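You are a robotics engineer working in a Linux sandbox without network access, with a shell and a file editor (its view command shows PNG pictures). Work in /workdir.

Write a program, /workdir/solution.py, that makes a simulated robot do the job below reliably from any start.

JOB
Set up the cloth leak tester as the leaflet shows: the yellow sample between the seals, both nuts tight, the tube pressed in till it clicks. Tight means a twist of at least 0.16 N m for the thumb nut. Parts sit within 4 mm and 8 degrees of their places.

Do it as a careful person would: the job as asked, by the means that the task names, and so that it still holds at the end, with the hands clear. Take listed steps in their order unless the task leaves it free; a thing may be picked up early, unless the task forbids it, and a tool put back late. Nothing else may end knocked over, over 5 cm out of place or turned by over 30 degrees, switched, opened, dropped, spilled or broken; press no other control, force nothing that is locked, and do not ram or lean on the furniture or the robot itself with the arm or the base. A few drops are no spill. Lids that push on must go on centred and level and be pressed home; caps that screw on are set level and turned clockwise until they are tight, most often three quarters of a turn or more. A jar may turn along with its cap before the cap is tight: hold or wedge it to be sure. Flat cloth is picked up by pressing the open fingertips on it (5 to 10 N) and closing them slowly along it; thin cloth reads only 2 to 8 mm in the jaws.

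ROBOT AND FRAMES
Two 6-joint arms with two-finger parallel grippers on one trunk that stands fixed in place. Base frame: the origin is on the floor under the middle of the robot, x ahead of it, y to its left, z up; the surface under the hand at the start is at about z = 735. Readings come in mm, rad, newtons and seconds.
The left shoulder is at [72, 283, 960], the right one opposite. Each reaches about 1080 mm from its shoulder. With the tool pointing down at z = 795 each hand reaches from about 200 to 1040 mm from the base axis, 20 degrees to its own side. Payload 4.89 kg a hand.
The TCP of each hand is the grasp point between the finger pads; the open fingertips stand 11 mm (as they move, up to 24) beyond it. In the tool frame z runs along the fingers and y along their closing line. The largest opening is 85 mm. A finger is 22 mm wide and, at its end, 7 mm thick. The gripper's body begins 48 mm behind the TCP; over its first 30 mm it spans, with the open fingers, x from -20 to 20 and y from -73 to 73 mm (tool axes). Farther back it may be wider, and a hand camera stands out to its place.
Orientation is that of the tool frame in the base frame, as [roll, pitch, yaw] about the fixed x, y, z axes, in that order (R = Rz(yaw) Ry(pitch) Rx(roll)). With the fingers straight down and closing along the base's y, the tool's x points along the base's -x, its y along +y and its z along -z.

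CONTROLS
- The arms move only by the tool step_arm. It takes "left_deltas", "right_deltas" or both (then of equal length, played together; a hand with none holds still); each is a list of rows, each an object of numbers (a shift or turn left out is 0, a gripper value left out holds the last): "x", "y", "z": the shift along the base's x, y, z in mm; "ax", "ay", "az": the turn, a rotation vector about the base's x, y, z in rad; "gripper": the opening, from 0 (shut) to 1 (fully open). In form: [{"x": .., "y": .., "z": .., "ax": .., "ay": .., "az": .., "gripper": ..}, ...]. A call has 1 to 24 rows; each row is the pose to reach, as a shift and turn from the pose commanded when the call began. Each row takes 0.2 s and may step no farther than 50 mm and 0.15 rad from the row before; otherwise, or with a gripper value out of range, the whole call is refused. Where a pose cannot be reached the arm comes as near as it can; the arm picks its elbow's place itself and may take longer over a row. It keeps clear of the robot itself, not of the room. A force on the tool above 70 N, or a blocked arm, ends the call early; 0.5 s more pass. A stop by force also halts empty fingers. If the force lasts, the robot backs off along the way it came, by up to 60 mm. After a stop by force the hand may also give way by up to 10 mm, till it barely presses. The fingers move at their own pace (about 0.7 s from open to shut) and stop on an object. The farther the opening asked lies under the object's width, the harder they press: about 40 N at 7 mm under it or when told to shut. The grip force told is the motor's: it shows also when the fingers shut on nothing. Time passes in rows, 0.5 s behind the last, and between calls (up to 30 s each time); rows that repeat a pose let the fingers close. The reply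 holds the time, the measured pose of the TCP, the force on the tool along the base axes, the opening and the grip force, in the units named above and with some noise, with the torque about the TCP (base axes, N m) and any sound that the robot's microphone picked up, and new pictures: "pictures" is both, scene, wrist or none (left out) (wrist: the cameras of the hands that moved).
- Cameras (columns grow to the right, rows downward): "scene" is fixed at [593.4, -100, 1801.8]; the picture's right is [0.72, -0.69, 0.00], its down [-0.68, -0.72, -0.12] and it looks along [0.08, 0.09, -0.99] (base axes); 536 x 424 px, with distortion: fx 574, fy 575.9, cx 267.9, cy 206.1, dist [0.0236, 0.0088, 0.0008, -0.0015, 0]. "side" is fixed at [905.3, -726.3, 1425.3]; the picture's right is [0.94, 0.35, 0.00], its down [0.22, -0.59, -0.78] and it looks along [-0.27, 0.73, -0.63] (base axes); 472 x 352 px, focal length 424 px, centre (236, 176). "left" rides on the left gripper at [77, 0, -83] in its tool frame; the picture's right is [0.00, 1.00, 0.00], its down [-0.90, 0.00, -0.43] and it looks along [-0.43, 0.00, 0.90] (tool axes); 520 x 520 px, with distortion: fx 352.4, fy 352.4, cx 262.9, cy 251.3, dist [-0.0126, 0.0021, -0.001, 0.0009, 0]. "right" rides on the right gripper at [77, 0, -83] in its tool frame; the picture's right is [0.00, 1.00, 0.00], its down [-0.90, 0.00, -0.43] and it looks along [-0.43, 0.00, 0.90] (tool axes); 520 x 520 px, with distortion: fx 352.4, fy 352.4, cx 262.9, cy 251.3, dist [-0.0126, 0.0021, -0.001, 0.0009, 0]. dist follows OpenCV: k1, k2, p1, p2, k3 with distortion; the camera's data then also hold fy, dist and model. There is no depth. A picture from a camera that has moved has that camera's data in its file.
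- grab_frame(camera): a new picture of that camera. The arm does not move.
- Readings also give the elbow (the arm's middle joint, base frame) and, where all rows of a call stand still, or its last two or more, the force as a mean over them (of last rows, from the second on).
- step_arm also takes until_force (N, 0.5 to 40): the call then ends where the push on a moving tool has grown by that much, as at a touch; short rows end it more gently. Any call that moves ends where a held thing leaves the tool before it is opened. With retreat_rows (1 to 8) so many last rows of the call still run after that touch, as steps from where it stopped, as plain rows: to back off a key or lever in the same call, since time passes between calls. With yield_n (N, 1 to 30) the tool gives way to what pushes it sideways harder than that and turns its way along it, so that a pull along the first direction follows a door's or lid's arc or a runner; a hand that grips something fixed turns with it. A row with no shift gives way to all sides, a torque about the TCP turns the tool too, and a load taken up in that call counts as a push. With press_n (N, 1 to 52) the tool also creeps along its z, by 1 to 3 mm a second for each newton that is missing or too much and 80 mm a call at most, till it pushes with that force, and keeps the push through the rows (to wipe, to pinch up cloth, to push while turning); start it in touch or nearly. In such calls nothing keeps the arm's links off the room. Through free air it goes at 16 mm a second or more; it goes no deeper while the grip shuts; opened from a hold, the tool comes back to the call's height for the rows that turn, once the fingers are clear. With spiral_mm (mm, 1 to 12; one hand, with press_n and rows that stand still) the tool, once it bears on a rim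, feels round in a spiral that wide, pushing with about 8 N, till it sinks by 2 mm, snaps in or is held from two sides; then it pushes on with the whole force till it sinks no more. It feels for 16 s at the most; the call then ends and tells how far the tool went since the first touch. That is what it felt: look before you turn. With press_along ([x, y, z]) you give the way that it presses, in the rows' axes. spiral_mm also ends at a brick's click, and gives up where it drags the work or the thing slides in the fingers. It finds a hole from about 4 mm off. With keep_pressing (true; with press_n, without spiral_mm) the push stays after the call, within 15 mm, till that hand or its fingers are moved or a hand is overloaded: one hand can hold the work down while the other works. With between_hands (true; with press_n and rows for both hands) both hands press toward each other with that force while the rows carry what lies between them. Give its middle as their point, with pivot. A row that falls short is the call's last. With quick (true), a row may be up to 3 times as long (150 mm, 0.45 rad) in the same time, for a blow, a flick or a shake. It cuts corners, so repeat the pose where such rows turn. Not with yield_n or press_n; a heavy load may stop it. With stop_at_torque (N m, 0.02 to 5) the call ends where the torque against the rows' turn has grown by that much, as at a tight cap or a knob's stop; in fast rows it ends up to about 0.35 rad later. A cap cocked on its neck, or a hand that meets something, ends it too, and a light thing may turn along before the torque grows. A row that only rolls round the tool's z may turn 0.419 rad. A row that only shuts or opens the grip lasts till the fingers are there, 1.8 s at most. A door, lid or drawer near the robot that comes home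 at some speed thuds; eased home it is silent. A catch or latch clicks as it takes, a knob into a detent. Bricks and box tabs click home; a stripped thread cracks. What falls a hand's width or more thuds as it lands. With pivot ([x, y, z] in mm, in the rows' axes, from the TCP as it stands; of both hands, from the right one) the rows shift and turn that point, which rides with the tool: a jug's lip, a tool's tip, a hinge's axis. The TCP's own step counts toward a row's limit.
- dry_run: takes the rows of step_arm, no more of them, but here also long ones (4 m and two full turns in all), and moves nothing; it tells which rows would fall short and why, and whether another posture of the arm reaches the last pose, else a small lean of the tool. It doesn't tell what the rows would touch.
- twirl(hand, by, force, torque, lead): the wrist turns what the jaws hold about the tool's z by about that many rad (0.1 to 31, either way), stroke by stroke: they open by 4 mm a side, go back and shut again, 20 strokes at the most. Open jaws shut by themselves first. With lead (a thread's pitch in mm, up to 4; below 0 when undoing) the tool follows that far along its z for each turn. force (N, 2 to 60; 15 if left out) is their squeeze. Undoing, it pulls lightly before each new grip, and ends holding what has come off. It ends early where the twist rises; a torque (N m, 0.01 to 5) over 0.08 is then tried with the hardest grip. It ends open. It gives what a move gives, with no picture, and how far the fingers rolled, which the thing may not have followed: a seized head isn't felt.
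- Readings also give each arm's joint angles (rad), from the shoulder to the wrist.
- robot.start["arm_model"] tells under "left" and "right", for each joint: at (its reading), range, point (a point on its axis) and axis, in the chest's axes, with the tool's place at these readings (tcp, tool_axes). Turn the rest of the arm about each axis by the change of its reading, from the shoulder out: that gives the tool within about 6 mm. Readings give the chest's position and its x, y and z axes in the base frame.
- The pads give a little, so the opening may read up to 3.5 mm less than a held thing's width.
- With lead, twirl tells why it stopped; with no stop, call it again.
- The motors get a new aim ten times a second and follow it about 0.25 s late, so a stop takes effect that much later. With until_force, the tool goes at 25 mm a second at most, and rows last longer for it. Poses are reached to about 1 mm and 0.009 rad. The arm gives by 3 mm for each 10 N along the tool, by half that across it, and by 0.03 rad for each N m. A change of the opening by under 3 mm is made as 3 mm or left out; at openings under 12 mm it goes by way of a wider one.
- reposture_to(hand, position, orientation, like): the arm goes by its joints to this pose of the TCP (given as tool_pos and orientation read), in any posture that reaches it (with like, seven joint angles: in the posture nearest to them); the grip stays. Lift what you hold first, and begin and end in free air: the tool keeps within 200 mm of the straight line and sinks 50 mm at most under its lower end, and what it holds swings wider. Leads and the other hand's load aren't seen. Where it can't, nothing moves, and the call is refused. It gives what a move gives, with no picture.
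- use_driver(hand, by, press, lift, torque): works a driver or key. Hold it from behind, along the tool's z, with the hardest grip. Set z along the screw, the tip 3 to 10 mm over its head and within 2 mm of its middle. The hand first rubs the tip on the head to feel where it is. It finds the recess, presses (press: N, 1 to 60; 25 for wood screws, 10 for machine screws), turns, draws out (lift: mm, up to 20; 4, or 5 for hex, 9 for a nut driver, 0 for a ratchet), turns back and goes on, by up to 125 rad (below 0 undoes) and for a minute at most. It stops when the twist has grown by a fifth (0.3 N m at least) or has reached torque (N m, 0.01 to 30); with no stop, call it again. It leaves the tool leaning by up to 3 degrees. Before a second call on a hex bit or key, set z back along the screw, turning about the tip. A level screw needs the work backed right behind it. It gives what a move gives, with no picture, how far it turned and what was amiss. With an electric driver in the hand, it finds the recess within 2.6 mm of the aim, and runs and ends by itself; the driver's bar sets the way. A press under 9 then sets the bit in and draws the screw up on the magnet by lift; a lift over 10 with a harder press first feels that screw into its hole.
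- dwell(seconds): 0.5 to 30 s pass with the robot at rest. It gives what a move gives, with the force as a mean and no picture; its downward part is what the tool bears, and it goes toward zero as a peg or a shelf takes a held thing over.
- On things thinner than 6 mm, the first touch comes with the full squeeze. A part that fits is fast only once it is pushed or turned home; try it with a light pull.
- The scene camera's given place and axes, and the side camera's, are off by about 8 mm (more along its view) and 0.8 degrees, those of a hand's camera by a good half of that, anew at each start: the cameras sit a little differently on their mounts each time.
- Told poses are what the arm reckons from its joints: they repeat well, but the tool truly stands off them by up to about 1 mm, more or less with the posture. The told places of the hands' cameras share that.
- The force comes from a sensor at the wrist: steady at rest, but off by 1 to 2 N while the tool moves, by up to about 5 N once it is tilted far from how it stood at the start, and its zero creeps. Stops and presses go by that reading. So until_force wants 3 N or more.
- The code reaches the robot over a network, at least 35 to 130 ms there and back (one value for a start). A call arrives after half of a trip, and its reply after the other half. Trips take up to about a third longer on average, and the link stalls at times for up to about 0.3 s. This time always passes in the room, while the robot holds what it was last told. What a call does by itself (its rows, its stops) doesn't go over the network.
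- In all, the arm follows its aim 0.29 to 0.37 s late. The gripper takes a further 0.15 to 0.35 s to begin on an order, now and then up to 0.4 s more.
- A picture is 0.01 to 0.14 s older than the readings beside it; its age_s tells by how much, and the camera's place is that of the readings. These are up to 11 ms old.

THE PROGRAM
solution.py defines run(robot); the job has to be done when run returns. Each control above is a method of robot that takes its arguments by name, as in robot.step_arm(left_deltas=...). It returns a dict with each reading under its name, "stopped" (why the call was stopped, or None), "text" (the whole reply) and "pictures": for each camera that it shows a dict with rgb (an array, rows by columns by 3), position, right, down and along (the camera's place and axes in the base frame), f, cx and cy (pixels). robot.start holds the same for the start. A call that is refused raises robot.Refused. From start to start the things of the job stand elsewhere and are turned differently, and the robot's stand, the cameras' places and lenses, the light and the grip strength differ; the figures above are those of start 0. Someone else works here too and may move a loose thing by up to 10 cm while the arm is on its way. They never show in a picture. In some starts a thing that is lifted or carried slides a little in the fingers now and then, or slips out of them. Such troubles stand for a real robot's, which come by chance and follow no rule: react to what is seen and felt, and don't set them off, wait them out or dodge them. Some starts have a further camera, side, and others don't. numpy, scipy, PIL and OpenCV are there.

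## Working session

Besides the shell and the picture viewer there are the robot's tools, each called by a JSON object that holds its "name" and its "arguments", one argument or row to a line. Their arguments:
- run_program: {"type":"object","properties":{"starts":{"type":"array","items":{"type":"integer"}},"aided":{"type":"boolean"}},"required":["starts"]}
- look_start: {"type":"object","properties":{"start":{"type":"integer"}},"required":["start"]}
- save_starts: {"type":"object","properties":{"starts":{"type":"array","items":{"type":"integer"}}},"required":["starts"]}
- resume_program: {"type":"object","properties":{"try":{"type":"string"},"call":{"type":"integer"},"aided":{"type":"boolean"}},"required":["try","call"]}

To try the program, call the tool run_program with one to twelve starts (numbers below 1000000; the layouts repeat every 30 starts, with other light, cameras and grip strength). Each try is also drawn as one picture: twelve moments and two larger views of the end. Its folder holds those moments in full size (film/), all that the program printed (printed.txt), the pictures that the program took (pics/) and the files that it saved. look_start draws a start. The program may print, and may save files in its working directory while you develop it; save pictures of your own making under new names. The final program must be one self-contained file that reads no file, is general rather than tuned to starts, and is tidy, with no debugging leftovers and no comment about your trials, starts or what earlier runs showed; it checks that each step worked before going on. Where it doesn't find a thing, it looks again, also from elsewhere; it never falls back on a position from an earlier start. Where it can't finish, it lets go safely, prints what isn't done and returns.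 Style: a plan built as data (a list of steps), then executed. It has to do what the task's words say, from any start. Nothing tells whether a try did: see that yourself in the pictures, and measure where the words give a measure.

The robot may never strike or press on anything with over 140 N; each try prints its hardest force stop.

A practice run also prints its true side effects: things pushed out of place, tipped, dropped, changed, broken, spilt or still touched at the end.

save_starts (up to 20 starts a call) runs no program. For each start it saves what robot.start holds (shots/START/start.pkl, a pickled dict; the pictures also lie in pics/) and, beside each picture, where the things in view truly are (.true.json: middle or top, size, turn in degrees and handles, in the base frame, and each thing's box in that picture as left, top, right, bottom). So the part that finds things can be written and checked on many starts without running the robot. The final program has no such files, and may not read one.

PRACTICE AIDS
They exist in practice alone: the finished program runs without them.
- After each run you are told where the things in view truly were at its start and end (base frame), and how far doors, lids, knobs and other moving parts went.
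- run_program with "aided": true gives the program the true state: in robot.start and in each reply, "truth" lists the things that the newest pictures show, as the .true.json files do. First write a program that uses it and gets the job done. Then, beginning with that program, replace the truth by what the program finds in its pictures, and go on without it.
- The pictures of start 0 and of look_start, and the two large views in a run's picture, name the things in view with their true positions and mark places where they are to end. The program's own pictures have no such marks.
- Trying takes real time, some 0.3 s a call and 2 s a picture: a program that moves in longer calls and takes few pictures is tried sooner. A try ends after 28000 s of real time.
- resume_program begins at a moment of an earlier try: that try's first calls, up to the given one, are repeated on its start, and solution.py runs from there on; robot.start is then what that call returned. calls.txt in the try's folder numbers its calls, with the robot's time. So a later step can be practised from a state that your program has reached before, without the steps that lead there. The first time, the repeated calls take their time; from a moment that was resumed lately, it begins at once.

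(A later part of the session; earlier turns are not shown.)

```bash
cd /workdir && cat src/40_vision.py src/20_shapes.py
```

```text
# ------------------------------------------------------------------------------------------ vision

MAYBE = 0.3     # agreement with the pictures from which on a guess is worth a closer look
SURE = 0.5      # from which on a thing counts as found
GOOD = 0.66     # and from which on no better guess is looked for

REACHES = (5, 4, 3, 2.5, 2, 2)      # pixels within which edges are sought, round by round

# Colours against the grey of the board: ranges of log(red / green), log(green / blue), log(brightness).
COLOURS = {
    "red": ((0.55, 3), (-0.3, 0.55), (-1.2, 1.5)),
    "orange": ((0.35, 3), (0.45, 5), (-1.3, 1.5)),
    "yellow": ((-0.1, 0.35), (0.5, 5), (-0.4, 1.5)),
    "brass": ((-0.15, 0.4), (0.3, 5), (-1.2, 1.5)),
    "blue": ((-2, -0.2), (-0.8, -0.05), (-1.3, 0.7)),
    "glass": ((-0.5, -0.03), (-0.3, 0.09), (-0.1, 1.2)),
    "white": ((-0.12, 0.12), (-0.12, 0.18), (0.03, 2)),
    "metal": ((-0.12, 0.12), (-0.15, 0.12), (-0.3, 2)),
    "black": ((-0.35, 0.25), (-0.35, 0.3), (-5, -0.3)),
    "any": ((-9, 9), (-9, 9), (-9, 9)),
    "grey": ((-0.08, 0.08), (-0.08, 0.08), (-0.4, 0.4)),
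}


def sample(image, pixels):
    """The image at a 2-D array of pixel places; zero outside of it."""
    return cv2.remap(image, np.asarray(pixels, np.float32), None, cv2.INTER_LINEAR)


def doubled(directions):
    """Directions at twice their angle, so that opposite ones come out the same."""
    x, y = directions.T
    return np.c_[x * x - y * y, 2 * x * y]


class View:
    """One picture, freed of its distortion. `mount` is the camera's offset from its told place."""

    def __init__(self, picture, board=None, mount=np.eye(4), tool=None, fingers=None):
        axes = np.array([picture["right"], picture["down"], picture["along"]], float).T
        self.told = frame(picture["position"], turn(turn_of(axes))) if tool is None else tool @ CAMERA
        self.picture, self.board, self.mount, self.fingers = picture, board, mount, fingers
        self.lens = np.array([[picture["f"], 0, picture["cx"]],
                              [0, picture.get("fy", picture["f"]), picture["cy"]], [0, 0, 1]], float)
        rgb = np.asarray(picture["rgb"], np.float32)
        self.size = np.array(rgb.shape[1::-1])
        bent = cv2.initUndistortRectifyMap(self.lens, np.array(picture.get("dist", [0] * 5), float), None,
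                                           self.lens, tuple(map(int, self.size)), cv2.CV_32FC1)
        self.image = cv2.GaussianBlur(cv2.remap(rgb, *bent, cv2.INTER_CUBIC, borderMode=cv2.BORDER_REPLICATE),
                                      (0, 0), 0.7)
        self.painted = {}

    @property
    def pose(self):
        return self.told @ self.mount

    @property
    def eye(self):
        return self.pose[:3, 3]

    @property
    def matrix(self):
        return self.lens @ inverse(self.pose)[:3]

    def project(self, points):
        matrix = self.matrix
        rays = points @ matrix[:, :3].T + matrix[:, 3]
        return rays[..., :2] / np.maximum(rays[..., 2:], 1e-3)

    def shows(self, points, others=()):
        pixels = self.project(points)
        seen = ((pixels > 4) & (pixels < self.size - 5)).all(-1)
        for thing in [*others, self.fingers]:
            if thing is not None and seen.any():
                seen[seen] = ~thing.hides(points[seen], self.eye)
        return seen

    def outline(self, thing):
        """Points on the thing's outline, their pixels, and the directions across the outline there."""
        rows = thing.shape.outline(carry(inverse(thing.pose), [self.eye])[0])
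        points = carry(thing.pose, rows[:, :3])
        pixels = self.project(points)
        along = unit(self.project(points + 0.1 * rows[:, 3:] @ thing.pose[:3, :3].T) - pixels)
        return points, pixels, np.c_[-along[:, 1], along[:, 0]]

    def edges(self, thing, others, reach):
        """Pairs the thing's outline with the nearest clear edges within `reach` pixels.

        Gives the points, the directions across, how far off the edges lie, and how clear they are.
        """
        points, pixels, across = self.outline(thing)
        seen = self.shows(points, others)
        points, pixels, across = points[seen], pixels[seen], across[seen]
        if not len(points):
            return points, across, np.zeros(0), np.zeros(0)
        steps = np.arange(-reach - 1, reach + 1.1, 0.5)
        track = pixels[:, None] + steps[:, None] * across[:, None]
        along = (across[:, ::-1] * (1, -1))[:, None]
        profile = sum(sample(self.image, track + side * along) for side in (-1.2, 0, 1.2)) / 3
        slope = norm(profile[:, 2:] - profile[:, :-2])
        before, here, after, steps = slope[:, :-2], slope[:, 1:-1], slope[:, 2:], steps[2:-2]
        clear = np.where((here > before) & (here >= after), here ** 2 / (here ** 2 + thing.shape.contrast ** 2), 0)
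        best = np.arange(len(points)), (clear * np.exp(-1.2 * (steps / reach) ** 2)).argmax(1)
        bow = np.minimum(before[best] - 2 * here[best] + after[best], -1e-6)
        off = steps[best[1]] + np.clip(0.25 * (before[best] - after[best]) / bow, -0.5, 0.5)
        return points, across, off, clear[best]

    @cached_property
    def free(self):
        """1 where the picture is not covered by the fingers."""
        coarse = self.size // 4
        pixels = grid(np.arange(coarse[1]), np.arange(coarse[0]))[:, ::-1] * 4 + 1.5
        rays = np.c_[pixels, np.ones(len(pixels))] @ inverse(self.lens).T
        free = self.shows(carry(self.pose, 400 * rays)).reshape(coarse[::-1]).astype(np.float32)
        return cv2.resize(cv2.erode(free, np.ones((3, 3))), tuple(map(int, self.size)))

    @cached_property
    def grain(self):
        """For each pixel the direction of the edge there (as a doubled angle), and whether it is free."""
        dx, dy = (cv2.Sobel(self.image, -1, *order, scale=1 / 8) for order in ((1, 0), (0, 1)))
        xx, xy, yy = (dx * dx).sum(2), (dx * dy).sum(2), (dy * dy).sum(2)
        grain = cv2.GaussianBlur(np.dstack([xx - yy, 2 * xy]) / (xx + yy + 6 ** 2)[..., None], (0, 0), 0.8)
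        return np.dstack([grain * self.free[..., None], self.free])

    @cached_property
    def tones(self):
        """The picture's colours against the board's grey, or against its own middle tone."""
        logs = np.log(np.maximum(self.image, 0) + 6)
        tones = np.dstack([logs[..., 0] - logs[..., 1], logs[..., 1] - logs[..., 2], logs.mean(2)])
        found = tones[::8, ::8].reshape(-1, 3)
        found = found[found[:, :2].sum(1) < np.percentile(found[:, :2].sum(1), 50)]
        if self.board is not None:
            points = carry(self.board, grid(np.arange(-405, 410, 10), np.arange(-150, 155, 10), [0]))
            points = points[self.shows(points)]
            if len(points) > 60:
                found = sample(tones, self.project(points)[None])[0]
        return tones - np.median(found, 0)

    def colour(self, name):
        """For each pixel how well it has that colour, from 0 to 1."""
        if name not in self.painted:
            low, high = np.array(COLOURS[name], np.float32).T
            inside = np.minimum(self.tones - low, high - self.tones) / np.float32([0.08, 0.08, 0.2])
            share = inside.min(2) + 0.5
            if name == "glass":     # it takes on the colour of what is behind it, but shows as a bluer stripe
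                redness = cv2.GaussianBlur(self.tones[..., 0], (0, 0), 2)
                stripe = cv2.morphologyEx(redness, cv2.MORPH_BLACKHAT, np.ones((51, 51), np.uint8))
                share = np.maximum(np.maximum(share, 0.1), (stripe - 0.025) / 0.04)
            self.painted[name] = np.clip(share, 0, 1) * self.free
        return self.painted[name]

    def paint(self, thing):
        """The points on the thing that face the camera and should have its telling colour."""
        points = carry(thing.pose, thing.shape.paint[1])
        return points[~thing.hides(points, self.eye)]


def best_of(guesses):
    return max((guess for guess in guesses if guess), key=lambda guess: guess.match, default=None)


def fit(thing, views, doubt, others=(), axes=np.eye(3), reaches=REACHES):
    """The thing at the pose that best suits the pictures.

    `doubt` is how far its present pose may be off: three shifts and three turns, along `axes`.
    """
    basis = np.kron(np.eye(2), axes)
    trust = basis @ np.diag(1 / np.square(doubt)) @ basis.T
    gone = np.zeros(6)
    for reach in reaches:
        normal, rest = trust.copy(), -trust @ gone
        for view in views:
            points, across, off, clear = view.edges(thing, others, reach)
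            pull = np.stack([((view.project(points + 0.1 * axis) - view.project(points)) * across).sum(1) / 0.1
                             for axis in (X, Y, Z)], 1)
            rows = np.c_[pull, np.cross(points - thing.middle, pull)]
            weight = clear / (1 + (off / (0.3 * reach)) ** 2) ** 2
            normal += rows.T @ (rows * weight[:, None])
            rest += rows.T @ (off * weight)
        step = np.linalg.solve(normal, rest)
        thing, gone = thing.nudged(step), gone + step
    return replace(thing, match=agreement(thing, views, others), views=views)


def agreement(thing, views, others=()):
    """How well the thing at its pose agrees with the pictures, by outline and colour, from 0 to 1."""
    hits, tints = [np.zeros(8)], [np.full(2, 0.5)]
    for view in views:
        points, across, off, clear = view.edges(thing, others, 2)
        if len(points):
            grain = sample(view.grain, (view.project(points) + off[:, None] * across)[None])[0]
            aligned = np.where(grain[:, 2] < 0.5, 1, (unit(grain[:, :2]) * doubled(across)).sum(1))
            hits.append(np.minimum(1.5 * clear, 1) * np.exp(-(off / 1.5) ** 2) * np.clip(2 * aligned - 0.7, 0, 1))
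        points = view.paint(thing)
        pixels = view.project(points[view.shows(points, others)])
        if len(pixels):
            free = sample(view.free, pixels[None])[0] > 0.9
            tints.append(sample(view.colour(thing.shape.paint[0]), pixels[None])[0][free])
    return np.concatenate(hits).mean() * min(1, 0.4 + 1.2 * np.concatenate(tints).mean())


def scan(thing, views, shifts):
    """How much the pictures speak for the thing at each of the shifts from its pose."""
    def spread(view, points, moves):
        """For each move a row with the pixel columns of the moved points, and one with their pixel rows."""
        fixed = np.float32(view.matrix @ np.c_[points, np.ones(len(points))].T)
        x, y, depth = fixed[:, None] + np.float32(view.matrix[:, :3] @ moves.T)[..., None]
        depth = np.maximum(depth, 1)
        return x / depth, y / depth, cv2.INTER_LINEAR

    if len(shifts) > 20000:
        return np.concatenate([scan(thing, views, half) for half in np.array_split(shifts, 2)])
    middle = thing.middle + shifts.mean(0)
    views = [view for view in views if (np.abs(view.project(middle) - view.size / 2) < view.size * 0.7).all()]
    edge, tint, count, area = np.zeros((4, len(shifts)))
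    for view in views:
        points = view.paint(thing)
        if len(points):
            pixels = spread(view, points[::1 + len(points) // 16], shifts)
            tint += cv2.remap(view.colour(thing.shape.paint[0]), *pixels).mean(1)
            area += cv2.remap(view.free, *pixels).mean(1)
    tint = (tint + 0.02) / (area + 0.05)
    likely = tint > 0.15
    for view in views if likely.any() else ():
        points, _, across = view.outline(thing)
        few = slice(None, None, 1 + len(points) // 90)
        grain = cv2.remap(view.grain, *spread(view, points[few], shifts[likely]))
        weights = np.c_[doubled(across[few]), np.zeros(grain.shape[1])]
        edge[likely] += grain.reshape(len(grain), -1) @ np.float32(weights.ravel() / len(weights))
        count[likely] += grain[..., 2].mean(1)
    return edge / (count + 0.25) * np.minimum(1, 0.3 + 1.2 * tint)


def seek(thing, views, shifts, doubt, others=(), axes=np.eye(3), turns=((0, 0, 0),), reaches=(4, 3, 2.5, 2, 2)):
    """The thing fitted to the pictures, starting from the best of these shifts and turns along `axes`."""
    shifts = shifts @ axes.T
    starts = [thing.nudged(np.r_[0, 0, 0, axes @ step]) for step in turns]
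    scores = np.array([scan(start, views, shifts) for start in starts]) - 1e-5 * norm(shifts)
    which, shift = np.unravel_index(scores.argmax(), scores.shape)
    return fit(thing.at(shifted(starts[which].pose, shifts[shift])), views, doubt, others, axes, reaches)


def calibrate(base, views, mount, others):
    """Finds how the hand camera sits, and with it the base's pose, from views of the base and of the pads.

    Each view is first matched by itself. Sets `mount` and gives the base's pose.
    """
    blurred = {**views[0].picture, "rgb": np.mean([view.picture["rgb"] for view in views], 0)}
    hand = View(blurred, mount=mount, tool=np.eye(4))
    pads = seek(Thing("pads", PADS, np.eye(4)), [hand], grid(span(13, 0.5), span(13, 0.5), span(12, 3)),
                (2, 2, 4, 0.01, 0.01, 0.01), axes=CAMERA[:3, :3])
    shifts = grid(span(20, 1), span(20, 1), span(8, 8))
    alone = [seek(base, [view], shifts, (5, 5, 8, 0.02, 0.02, 0.03), others) for view in views]
    sightings = []
    for view, thing in [(hand, pads)] + list(zip(views, alone)):
        points, across, off, clear = view.edges(thing, () if view is hand else others, 2)
        if thing.match > SURE:
            sightings.append((view, carry(inverse(thing.pose), points), view.project(points) + off[:, None] * across,
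                              across * clear[:, None]))
    if len(sightings) < 5:
        raise Trouble("the base does not show well enough to calibrate the camera")
    heading = np.arctan2(base.pose[1, 0], base.pose[0, 0])

    def misfit(values):
        mount[:] = frame(values[:3], turn(values[3:6] / 400))
        pose = frame(base.pose[:3, 3] + values[6:9], turn((heading + values[9] / 400) * Z))
        errors = [((view.project(points if view is hand else carry(pose, points)) - pixels) * across).sum(1)
                  for view, points, pixels, across in sightings]
        return np.r_[np.concatenate(errors), values[:6] / 5], pose

    errors, pose = misfit(least_squares(lambda values: misfit(values)[0], np.zeros(10), loss="soft_l1", f_scale=0.5).x)
    if np.median(np.abs(errors)) > 0.6:
        raise Trouble("the views of the base do not agree")
    return pose


def find_board(views, height):
    """The rough pose of the work board, from the colours on it in pictures that may be partly covered."""
    pitch = 6
    xs, ys = np.arange(-300, 1700, pitch), np.arange(-1400, 1000, pitch)
    floor = grid(xs, ys, [height + 12]).reshape(len(xs), len(ys), 3)
    marks = {"grey": [(0, 0, *BOARD_HALF)], "blue": [(0, 20, 85, 55)], "yellow": [(-330, 105, 20, 20)],
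             "red": [(-245, 105, 22, 22), (-160, 105, 22, 22)]}
    maps = {name: np.max([sample(view.colour(name), view.project(floor)) for view in views], 0) for name in marks}
    window = span(80 * pitch, pitch)
    best = (-FAR, None)
    for yaw in np.radians(np.arange(-180, 180, 2.5)):
        local = grid(window, window) @ turn(yaw * Z)[:2, :2]
        score = 0
        for name, boxes in marks.items():
            inside, around = (np.any([(np.abs(local - box[:2]) < np.add(box[2:], margin)).all(1) for box in boxes], 0)
                              for margin in (0, 30))
            around &= ~inside
            kernel = (inside / inside.sum() - 0.7 * around / around.sum()).reshape(len(window), -1)
            weight = 1 if name in ("grey", "blue") else 0.5
            score = score + weight * cv2.matchTemplate(maps[name], kernel.astype(np.float32), cv2.TM_CCORR)
        i, j = np.unravel_index(score.argmax(), score.shape)
        if score[i, j] > best[0]:
            best = score[i, j], frame((xs[i + 80], ys[j + 80], height), turn(yaw * Z))
    return best[1]


# ------------------------------------------------------------------------------------------ shapes

def block(half_x, half_y, bottom, top, x=0, y=0):
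    """A solid is a box cut down to a ring: x, y, z of its middle, half sizes, outer and inner radius."""
    return x, y, (bottom + top) / 2, half_x, half_y, (top - bottom) / 2, FAR, -FAR


def barrel(radius, bottom, top, bore=-FAR, x=0, y=0, half_y=FAR):
    return x, y, (bottom + top) / 2, radius, min(radius, half_y), (top - bottom) / 2, radius, bore


def arc(radius, z, x=0, start=0, sweep=2 * PI):
    """An edge is a row of points, each with the direction of the edge there."""
    count = int(np.clip(radius * sweep / 2.5, 14, 48))
    a = start + (np.arange(count) + 0.5) * sweep / count
    return np.c_[x + radius * np.cos(a), radius * np.sin(a), z + 0 * a, -np.sin(a), np.cos(a), 0 * a]


def line(a, b):
    a, b = np.array(a, float), np.array(b, float)
    count = int(np.clip(norm(b - a) / 2.5, 2, 24))
    along = (np.arange(count)[:, None] + 1) / (count + 1)
    return np.c_[a + along * (b - a), np.tile(unit(b - a), (count, 1))]


def rectangle(half_x, half_y, z):
    corners = [(half_x, half_y, z), (-half_x, half_y, z), (-half_x, -half_y, z), (half_x, -half_y, z)]
    return np.vstack([line(corners[i - 1], corners[i]) for i in range(4)])


@dataclass(eq=False)
class Shape:
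    """A rigid thing in its own frame: z up, the origin in the middle of its foot."""
    solids: list
    edges: list = ()        # sharp edges
    flanks: list = ()       # round walls with an outline: x, bottom, top, radius below, radius above
    paint: tuple = ()       # its telling colour, and points on it that have that colour
    contrast: float = 7     # the step in grey levels from which on its edges count as clear
    round: bool = True
    reversible: bool = False
    clear: bool = False     # its far edges show through it, as those of glass do from close by
    fallen: tuple = ()      # tilts at which it comes to rest when it is not upright
    grip: tuple = ()        # width in the jaws, and the heights between which it has that width
    tips: tuple = ()        # heights down to which the fingertips may reach, best first
    sink: float = 0         # how much deeper than that they are pressed when they take it
    squeeze: float = 9      # how far under its width the jaws are driven
    squash: float = 0       # how far it gives way to them
    lean: float = 1.5       # how much is lost for each rad by which the fingers lean

    def __post_init__(self):
        self.solids = np.array(self.solids, float)
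        low = (self.solids[:, :3] - self.solids[:, 3:6]).min(0)
        high = (self.solids[:, :3] + self.solids[:, 3:6]).max(0)
        self.middle, self.half, self.height = (low + high) / 2, (high - low) / 2, high[2]
        self.flat = self.half[2] < self.half[0] / 3

    @property
    def held_width(self):
        return self.grip[0] - self.squash - 0.5

    def distance(self, points):
        """How far the points are outside the shape; never more than the true distance."""
        offset = points[..., None, :] - self.solids[:, :3]
        out = np.abs(offset) - self.solids[:, 3:6]
        radius = np.hypot(offset[..., 0], offset[..., 1])
        opening = np.sqrt(np.maximum(np.maximum(self.solids[:, 7], 0) ** 2 - self.solids[:, 4] ** 2, 0))
        ring = np.maximum(radius - self.solids[:, 6], self.solids[:, 7] - radius)
        ring = np.where(opening > 0, np.maximum(ring, opening - np.abs(offset[..., 0])), ring)
        side = np.hypot(np.maximum(out[..., 0], 0), np.maximum(out[..., 1], 0))
        side = np.maximum(side + np.minimum(out[..., :2].max(-1), 0), ring)
        outside = np.hypot(np.maximum(side, 0), np.maximum(out[..., 2], 0))
        return (outside + np.minimum(np.maximum(side, out[..., 2]), 0)).min(-1)

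    def hides(self, points, eye, skin=0.4):
        """Which of the points cannot be seen from the eye, because the shape is in the way."""
        start = points[:, None] - self.solids[:, :3]
        way = (eye - points)[:, None] + 1e-9
        half = self.solids[:, 3:6] - skin
        ends = np.stack([(-half - start) / way, (half - start) / way])
        enter, leave = np.maximum(ends.min(0).max(-1), 0), np.minimum(ends.max(0).min(-1), 1)
        length = (way[..., :2] ** 2).sum(-1)
        nearest = -(start[..., :2] * way[..., :2]).sum(-1) / length
        miss = (start[..., :2] ** 2).sum(-1) - nearest ** 2 * length
        outer, inner = (np.sqrt(np.maximum(np.maximum(radius, 0) ** 2 - miss, 0) / length)
                        for radius in (self.solids[:, 6] - skin, self.solids[:, 7] + skin))
        enter, leave = np.maximum(enter, nearest - outer), np.minimum(leave, nearest + outer)
        return ((leave > enter) & ((enter < nearest - inner) | (leave > nearest + inner))).any(1)

    def outline(self, eye):
        """The edges and outlines that show from the eye."""
        rows = list(self.edges)
        for x, bottom, top, below, above in self.flanks:
            radius = below + (above - below) * (eye[2] - bottom) / (top - bottom)
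            away = np.hypot(eye[0] - x, eye[1])
            if abs(radius) < 0.8 * away:
                for a in np.arctan2(eye[1], eye[0] - x) + np.arccos(radius / away) * np.array([1, -1]):
                    out = np.array([np.cos(a), np.sin(a), 0])
                    rows.append(line(x * X + below * out + bottom * Z, x * X + above * out + top * Z))
        rows = np.vstack(rows)
        return rows if self.clear else rows[~self.hides(rows[:, :3], eye)]

    def grounded(self, pose):
        """The pose that is turned like this one, with the middle over the origin and the lowest point at its level."""
        pose = frame(rotation=pose[:3, :3]) @ frame(-self.middle)
        return shifted(pose, -carry(pose, self.hull)[:, 2].min() * Z)

    @cached_property
    def plain(self):
        """The shape without its colour, which cannot be judged in the shade of the hand."""
        return replace(self, paint=("any", self.paint[1]))

    @cached_property
    def hull(self):
        """Points that span the outside of the shape."""
        points = []
        for x, y, z, half_x, half_y, half_z, radius, _ in self.solids:
            for level in np.linspace(z - half_z, z + half_z, 2 + int(half_z / 15)):
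                rim = rectangle(half_x, half_y, level)[::4] if radius == FAR else arc(radius, level)[::3]
                points.append(rim[:, :3] + (x, y, 0))
        return np.vstack(points)


def spots(*edges):
    return np.vstack(edges)[::2, :3]


RODS = (-58, 58)

BASE = Shape(
    [block(85, 55, 0, 15), barrel(31, 15, 21.5, bore=26)] + [barrel(4, 15, 123, x=x) for x in RODS],
    [rectangle(84.6, 54.8, 15), arc(31, 21.5), arc(26, 21.5)], [(x, 25, 120, 3.9, 3.9) for x in RODS],
    ("blue", spots(rectangle(74, 44, 15))), round=False)
CUP = Shape(
    [barrel(25, 0, 45, bore=23.2), barrel(25, 0, 2)],
    [arc(25.2, 45), arc(23.2, 45), arc(24.8, 0)], [(0, 0, 45, 24.9, 25.1)],
    ("white", spots(arc(24.2, 45), arc(25, 30), arc(25, 15))), fallen=(0.3, PI / 2, PI),
    grip=(50, 8, 45), tips=(24, 32), squeeze=4)
SLEEVE = Shape(
    [barrel(9.5, 0, 55, bore=4.3)],
    [arc(r, z) for r in (9.4, 4.3) for z in (0, 55)], [(0, 0, 55, 9.4, 9.4)],
    ("black", spots(*(arc(9.5, z) for z in (10, 22, 34, 46)), arc(2.5, 55))), reversible=True,
    fallen=(PI / 2,), grip=(19, 0, 55), tips=(41, 33))
WELL_PLATE = Shape(
    [block(72, 28, 0, 8), barrel(27.7, 8, 29.5, bore=23.5, half_y=19.5)]
    + [barrel(9.5, 8, 29.5, bore=4.4, x=x) for x in RODS],
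    [rectangle(72, 28, 0), rectangle(72, 28, 7.8), arc(13.9, 7.8)]
    + [arc(r, 29.5, x) for r in (9.5, 4.4) for x in RODS]
    + [arc(r, 29.5, start=a - 0.75, sweep=1.5) for r in (27.7, 23.5) for a in (0, PI)],
    [(x, 8, 29.5, 9.5, 9.5) for x in RODS],
    ("metal", spots(rectangle(42, 22, 8))), round=False, grip=(56, 0, 8), tips=(-3, 0.8, 4))
SEAL = Shape(
    [barrel(22, 0, 6, bore=14)], [arc(r, z) for r in (22, 14) for z in (0, 6)], (),
    ("red", spots(arc(18, 6), arc(18, 0))), reversible=True,
    grip=(44, 0, 6), tips=(1, 2.5), sink=1.2, squeeze=21, squash=18, lean=6)
HOOP = Shape(
    [barrel(22, 0, 9)], [arc(r, z) for r in (22.1, 17.8) for z in (0, 9)], (),
    ("yellow", spots(*(arc(r, z) for r in (6, 13) for z in (0, 9)))), reversible=True,
    grip=(44, 0, 9), tips=(1.5, 4), squeeze=5, lean=3)
CLAMP_PLATE = Shape(
    [block(72, 28, 0, 8), barrel(18, 8, 24, bore=13.2)],
    [rectangle(72, 28, 0), rectangle(72, 28, 7.8), arc(18, 23.8), arc(13.2, 23.8), arc(18, 8)]
    + [arc(4.5, 7.8, x) for x in RODS], [(0, 8, 24, 18, 18)],
    ("black", spots(rectangle(42, 22, 8))), round=False, grip=(56, 0, 8), tips=(-3, 0.8, 4))
NUT = Shape(
    [barrel(14.4, 4, 15, bore=4), barrel(8, 0, 4, bore=4)],
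    [arc(14.2, 15), arc(4, 15), arc(14.2, 4), arc(8, 0), arc(4, 0)], [(0, 4, 15, 14.3, 14.3)],
    ("brass", spots(arc(7, 15), arc(11, 15), arc(11, 4))), fallen=(PI, PI / 2),
    grip=(28.5, 4, 15), tips=(4, 5.5))
TUBE = Shape(
    [barrel(12.5, 0, 150, bore=9.7)],
    [arc(r, z) for r in (12.4, 9.7) for z in (0, 150)], [(0, z, z + 75, 12.25, 12.25) for z in (0, 75)],
    ("glass", spots(*(arc(12.5, z) for z in (30, 60, 90, 120)))), contrast=3, reversible=True,
    fallen=(PI / 2,), grip=(25, 0, 150), tips=(125, 135), squeeze=7)
FUNNEL = Shape(
    [barrel(8, 0, 20), barrel(12.4, 20, 24), barrel(27.8, 49, 60, bore=25.8)]
    + [barrel(12 + 0.63 * rise, 24 + rise, 29 + rise) for rise in range(0, 25, 5)],
    [arc(27.8, 60), arc(25.8, 60), arc(7.9, 0)],
    [(0, 0, 20, 8, 8), (0, 24, 49, 12, 27.8), (0, 49, 60, 27.8, 27.8)],
    ("orange", spots(arc(20, 49), arc(27.8, 54), arc(20, 36))), fallen=(1.19, PI),
    grip=(55.6, 49, 60), tips=(44, 48, 50.5), squeeze=5)

# What stands still, in the frame of the work board's top: x along it, y toward the leaflet.
BOARD_HALF = np.array([420, 165])
BOARD_THICK = 10.5
BOARD_TOP = 735 + BOARD_THICK
RAIL_HEIGHT = 8
BASE_ON_BOARD = frame((0, 20, 0))
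FURNITURE = Shape(
    [block(*BOARD_HALF, -BOARD_THICK, 0), block(600, 305, -60, -BOARD_THICK, y=100),    # board and table
     block(2000, 50, -700, 1500, y=455), block(110, 45, 200, 350, x=-820, y=375),       # wall and door lever
     block(700, 135, 770, 1500, y=285)]                                                 # wall shelf
    + [block(25, out, 560 + 2 * out, 800, x=x, y=410 - out)                             # its brackets
       for x in (-455, 455) for out in (25, 50, 75, 100)])
HOLDERS = Shape(
    [barrel(3.5, 0, 25, x=x, y=-110) for x in (-300, -240)]
    + [barrel(9, 0, 25, x=170, y=110), barrel(14, 0, 25, x=260, y=110)]
    + [block(3, 24, 0, RAIL_HEIGHT, x + side, 105) for x in (-330, -245, -160) for side in (-10, 10)]
    + [block(3, 30, 0, RAIL_HEIGHT, x + side) for x in (-230, 230) for side in (-38, 38)])
LEAFLET = Shape([block(225, 170, -60, 6, y=165)])
LEAFLET_ON_BOARD = frame((0, 178, -BOARD_THICK), turn(0.96 * X))
TRUNK = Shape([block(155, 560, 600, 800, x=25), barrel(60, 800, 1600)])


@dataclass(eq=False)
class Thing:
    name: str
    shape: Shape
    pose: np.ndarray
    match: float = 0        # how well it agreed with the pictures
    views: tuple = ()       # those pictures

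    @property
    def middle(self):
        return carry(self.pose, [self.shape.middle])[0]

    def at(self, pose):
        return Thing(self.name, self.shape, pose)

    @property
    def tilt(self):
        """How far it is from upright."""
        tilt = angle_between(self.pose[:3, 2], Z)
        return min(tilt, PI - tilt) if self.shape.reversible else tilt

    @property
    def settled(self):
        """The thing, turned about its middle to the nearest tilt at which it can rest."""
        axis = self.pose[:3, 2]
        tilts = np.array([0, *self.shape.fallen] + [PI] * self.shape.reversible) - angle_between(axis, Z)
        return self.nudged(np.r_[0, 0, 0, unit(np.cross(Z, axis)) * tilts[np.abs(tilts).argmin()]])

    def nudged(self, step):
        """The thing after a shift and a turn about its middle."""
        return self.at(frame(self.middle + step[:3], turn(step[3:])) @ shifted(self.pose, -self.middle))

    def is_near(self, points, reach):
        """Which of the points are within reach of the box round the thing."""
        out = np.abs((points - self.middle) @ self.pose[:3, :3]) - self.shape.half
        return (out[..., 0] < reach) & (out[..., 1] < reach) & (out[..., 2] < reach)

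    def distance(self, points):
        return self.shape.distance(carry(inverse(self.pose), points))

    def hides(self, points, eye):
        local = carry(inverse(self.pose), np.vstack([points, eye]))
        return self.shape.hides(local[:-1], local[-1])

    def topped(self, parts):
        """The thing together with these parts, which stand upright on it."""
        solids, edges, flanks = [], [], []
        for part in [self, *parts]:
            x, _, z = (inverse(self.pose) @ part.pose)[:3, 3]
            solids += list(part.shape.solids + (x, 0, z, 0, 0, 0, 0, 0))
            edges += [edge + (x, 0, z, 0, 0, 0) for edge in part.shape.edges]
            flanks += [np.add(flank, (x, z, z, 0, 0)) for flank in part.shape.flanks]
        paint = ("any", np.array(solids)[:, :3] + (0, 0, 20)) if parts else self.shape.paint
        return Thing(self.name, Shape(solids, edges, flanks, paint), self.pose)
```

```bash
cd /workdir && export OMP_NUM_THREADS=1 && python3 ov.py 1 3 runs/029_start262/v{223,225,227}.pkl && cp v/a.png v/b.png && grep -n "pictures" runs/029_start263/log.txt | sed -n '/^[0-9]*:\(6[0-9]\|7[0-9]\|8[0-9]\) /p' | cut -c1-60; grep -n -A14 "DROP sleeve 2" runs/029_start263/log.txt | cut -c1-120
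```

```text
88:60 t181 w338 1r {'pictures': 'wrist'}  d [0. 0. 0.] err [
92:63 t188 w347 1r {'pictures': 'wrist'}  d [0. 0. 0.] err [
96:65 t191 w350 1r {'pictures': 'wrist'}  d [0. 0. 0.] err [
106:72 t211 w373 1r {'pictures': 'wrist'}  d [0. 0. 0.] err 
113:74 t215 w376 1r {'pictures': 'wrist'}  d [0. 0. 0.] err 
116:76 t221 w381 1r {'pictures': 'wrist'}  d [0. 0. 0.] err 
122:80 t228 w389 1r {'pictures': 'wrist'}  d [0. 0. 0.] err 
134:85 t242 w400 1r {'pictures': 'wrist'}  d [0. 0. 0.] err 
136:87 t247 w404 1r {'pictures': 'wrist'}  d [0. 0. 0.] err 
124:   DROP sleeve 2 at [-150.   165.7   78. ]
125-81 t232 w394 15r  g31 d [ 163.  -153.7   19.5] err [-0.3  0.1  0.9] z 861.1 F [-1.1  0.7 -0.1] w 30.8 0.1  
126-!!! Trouble: the sleeve 2 slipped out of the fingers
127-  -- recover
128-82 t233 w395 3r  g43 d [0. 0. 0.] err [ 1.   0.1 -0.3] z 860.8 F [-0.6  0.3  0.1] w 42.8 0.1  
129-83 t236 w397 13r   d [ 0.   0.  93.8] err [-0.1  0.1 -0.1] z 954.4 F [-1.1  0.3 -0.2] w 42.8 0.0  
130-===== carry_out put sleeve 2
131-  -- locate put sleeve 2
132-  -- look_closely put sleeve 2
133-84 t241 w399 17r  g85 d [-46.4 -38.9  30.9] err [-0.4 -0.6  0.1] z 985.4 F [-1.1  0.9  0.5] w 85.1 0.1  
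134-85 t242 w400 1r {'pictures': 'wrist'}  d [0. 0. 0.] err [0.1 0.  0.1] z 985.5 F [-1.   0.8  0.4] w 85.1 0.0  
135-86 t246 w403 19r  g85 d [45.2 39.3  7.5] err [ 0.1 -0.  -0.4] z 992.6 F [-0.5  0.5  0.2] w 85.1 0.0  
136-87 t247 w404 1r {'pictures': 'wrist'}  d [0. 0. 0.] err [0.  0.1 0.1] z 992.7 F [-0.2  0.6  0. ] w 85.1 0.1  
137-88 t251 w406 17r  g85 d [  3.8 -11.   -2.2] err [-0.3  0.3 -0.2] z 990.3 F [-1.1  0.4 -0.2] w 85.1 0.0  
138-89 t255 w409 17r  g85 d [ 4.4 -9.8  1.7] err [0.  0.3 0.3] z 992.3 F [-2.1  0.2  0.3] w 85.1 0.0  
```

View /workdir/v/b.png

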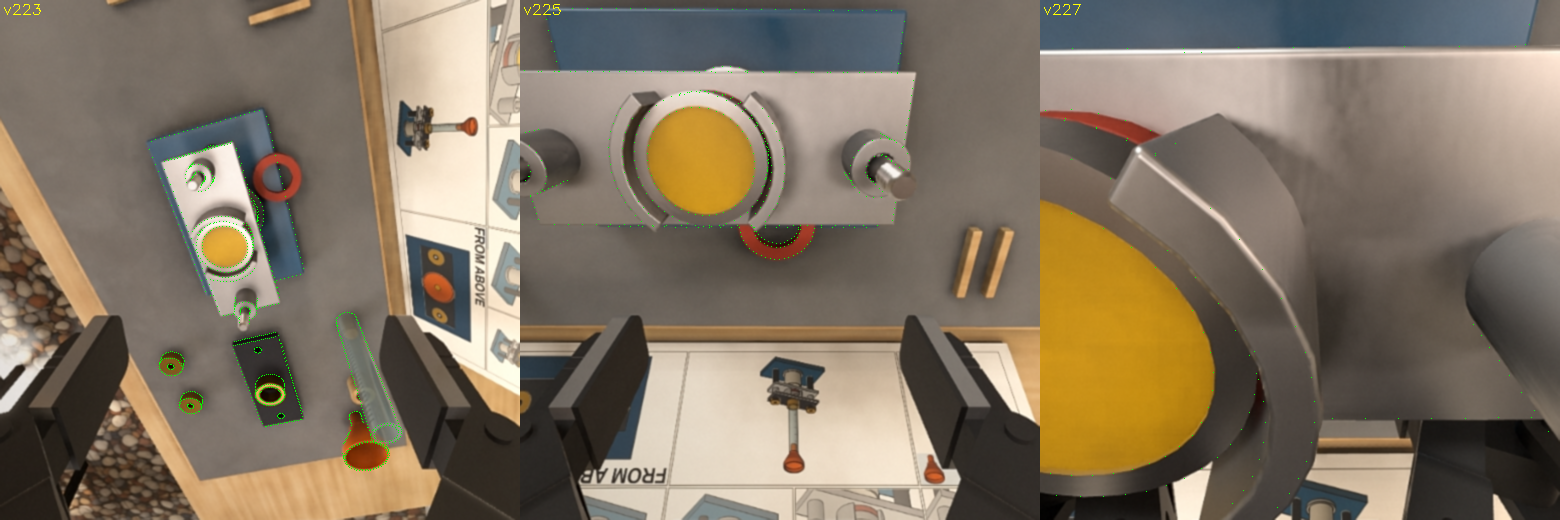

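```bash
cd /workdir && export OMP_NUM_THREADS=1 && python3 ov.py 1 3 runs/029_start263/v{085,087,090}.pkl; cat src/65_grasp.py
```

```text
# ------------------------------------------------------------------------------------------ grasps

LIFT = 32           # takes any part clear of its holder


@dataclass(eq=False)
class Hold:
    """A way to hold a shape: the tool's pose in the shape's frame."""
    tool: np.ndarray
    cost: float


@lru_cache(maxsize=None)
def holds(shape):
    """The holds across a shape's y, best first: upright, deep and on the middle of the pads."""
    low, high = shape.grip[1:]
    pad = grid(np.linspace(-11, 11, 89), [0], fingertip(shape.held_width) - np.linspace(0, 20, 81))
    found = []
    asides = (0, 5, -5, 9, -9) if shape.round else (0, 20, -20, 40, -40)
    for tilt, (rank, tip), aside in product(np.radians(range(-90, 91, 10)), enumerate(shape.tips), asides):
        points = carry(pointing(0, tilt), pad)
        rise = tip - points[:, 2].min()
        touching = points[(points[:, 2] + rise >= low) & (points[:, 2] + rise <= high)]
        offset = aside - touching[:, 0].mean()
        contact = touching[np.abs(touching[:, 0] + offset) < (0.3 if shape.round else FAR), 2]
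        if len(contact) and np.ptp(contact) >= min(0.45 * (high - low), 9):
            cost = shape.lean * abs(tilt) + 0.3 * rank + 0.9 * abs(aside) / max(asides)
            found.append(Hold(shifted(pointing(0, tilt), (offset, 0, rise)), cost))
    if shape.fallen and not shape.reversible:
        overturn = frame((low + high) * Z, turn(PI * Y))
        found += [Hold(overturn @ hold.tool, hold.cost) for hold in found]
    return sorted(found, key=lambda hold: hold.cost)


def alike(shape, pose):
    """The poses in which the shape lies just as it does in this one."""
    count = 24 if shape.round else 2
    poses = pose @ spun(Z, np.arange(count) * 2 * PI / count)
    return np.concatenate([poses, poses @ frame(shape.height * Z, turn(PI * Y))]) if shape.reversible else poses


def squared(thing, board):
    """The thing's pose, spun about its own axis if it is round, so that its y is level."""
    axis = thing.pose[:3, 2]
    if not thing.shape.round:
        return thing.pose
    side = unit(np.cross(Z, axis)) if abs(axis[2]) < 0.998 else board[:3, 1]
    front = unit(np.cross(side, axis))
    return frame(thing.pose[:3, 3], np.c_[front, np.cross(axis, front), axis])


def lanes(tools, rise, back=0):
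    """For each tool pose the way out: straight up by `rise`, then back along the fingers."""
    ups = np.r_[0, np.linspace(6, rise, 1 + int(rise / 14))]
    stops = [shifted(tools, up * Z) for up in ups]
    return np.stack(stops + [stops[-1] @ frame(-share * back * Z) for share in (0.5, 1) if back], -3)


@dataclass(eq=False)
class Way:
    """A way for the hand to get at a thing, or to put it down."""
    pose: np.ndarray        # the thing's pose
    lane: np.ndarray        # tool poses, from the one at the thing outward
    opening: float
    cost: float


def best_way(arm, thing, poses, tool, rise, back=0):
    """The best way to come at the thing, in one of these poses, with the tool at `tool` in its frame."""
    width = thing.shape.grip[0]
    poses = poses[(poses @ tool)[:, 2, 2] < -0.3]
    ways = lanes(poses @ tool, rise, back)
    obstacles = arm.world.obstacles(thing.name)
    for room, extra in ((14, 0), (7, 0.3)) if len(poses) else ():
        costs = arm.rate(ways, (width + room, thing.shape.held_width), obstacles) + extra
        for i in np.argsort(costs)[:np.count_nonzero(costs < np.inf)][:4]:
            if arm.rate(ways[i:i + 1], [width + room], [thing.at(poses[i])])[0] < np.inf:
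                return Way(poses[i], ways[i], width + room, costs[i])
    return None


def plan_grasp(arm, thing, goals, rise):
    """The way to take the thing with which it can best be put in one of the goal poses."""
    poses, best, enough = alike(thing.shape, squared(thing, arm.world.board)), None, np.inf
    for hold in holds(thing.shape):
        least = best.cost if best else np.inf
        if hold.cost > min(enough, least - 0.3):
            break
        take = best_way(arm, thing, poses, hold.tool, LIFT, 60)
        put = take and hold.cost + take.cost < least and best_way(arm, thing, goals, hold.tool, rise)
        if put and hold.cost + take.cost + put.cost < least:
            best = replace(take, cost=hold.cost + take.cost + put.cost)
            enough = min(enough, hold.cost + take.cost + 0.25)
    return best


def plan_rest(arm):
    """The way to put the load down on a free place of the board: upright if it can be, else as it comes."""
    world, load = arm.world, arm.load
    balls, tool = hand_balls(int(load.shape.held_width)), inverse(load.pose)
    rests = world.rests(load.shape, sorted((0, *(tilt for tilt in load.shape.fallen if tilt > 0.5))), 1)
    for rest, most in [(rest, 8) for rest in rests] + [(load.shape.grounded(DOWN @ load.pose), FAR)]:
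        overhang = 1.5 - (carry(rest @ tool, balls[:, :3])[:, 2] - balls[:, 3]).min()
        for fall in (0, overhang) if 0 < overhang < most else (0,):
            way = best_way(arm, load, shifted(world.free_rests(load, rest), fall * Z), tool, 40)
            if way:
                return way
    return None


def plan_press(arm, tube, opening=14):
    """The way to set both fingertips on the tube's rim."""
    yaws, tilts = grid(np.radians(np.arange(0, 360, 15)), span(0.5, 0.1)).T
    tips = np.c_[11 * np.sign(tilts), 0 * tilts, np.full(len(tilts), fingertip(opening))]
    rim = carry(tube.pose, [tube.shape.height * Z])[0]
    ways = lanes(shifted(pointing(yaws, tilts) @ frame(-tips), rim), 15)
    costs = arm.rate(ways, [opening], arm.world.obstacles(tube.name)) + 3 * np.abs(tilts)
    return Way(tube.pose, ways[costs.argmin()], opening, costs.min()) if costs.min() < np.inf else None
```

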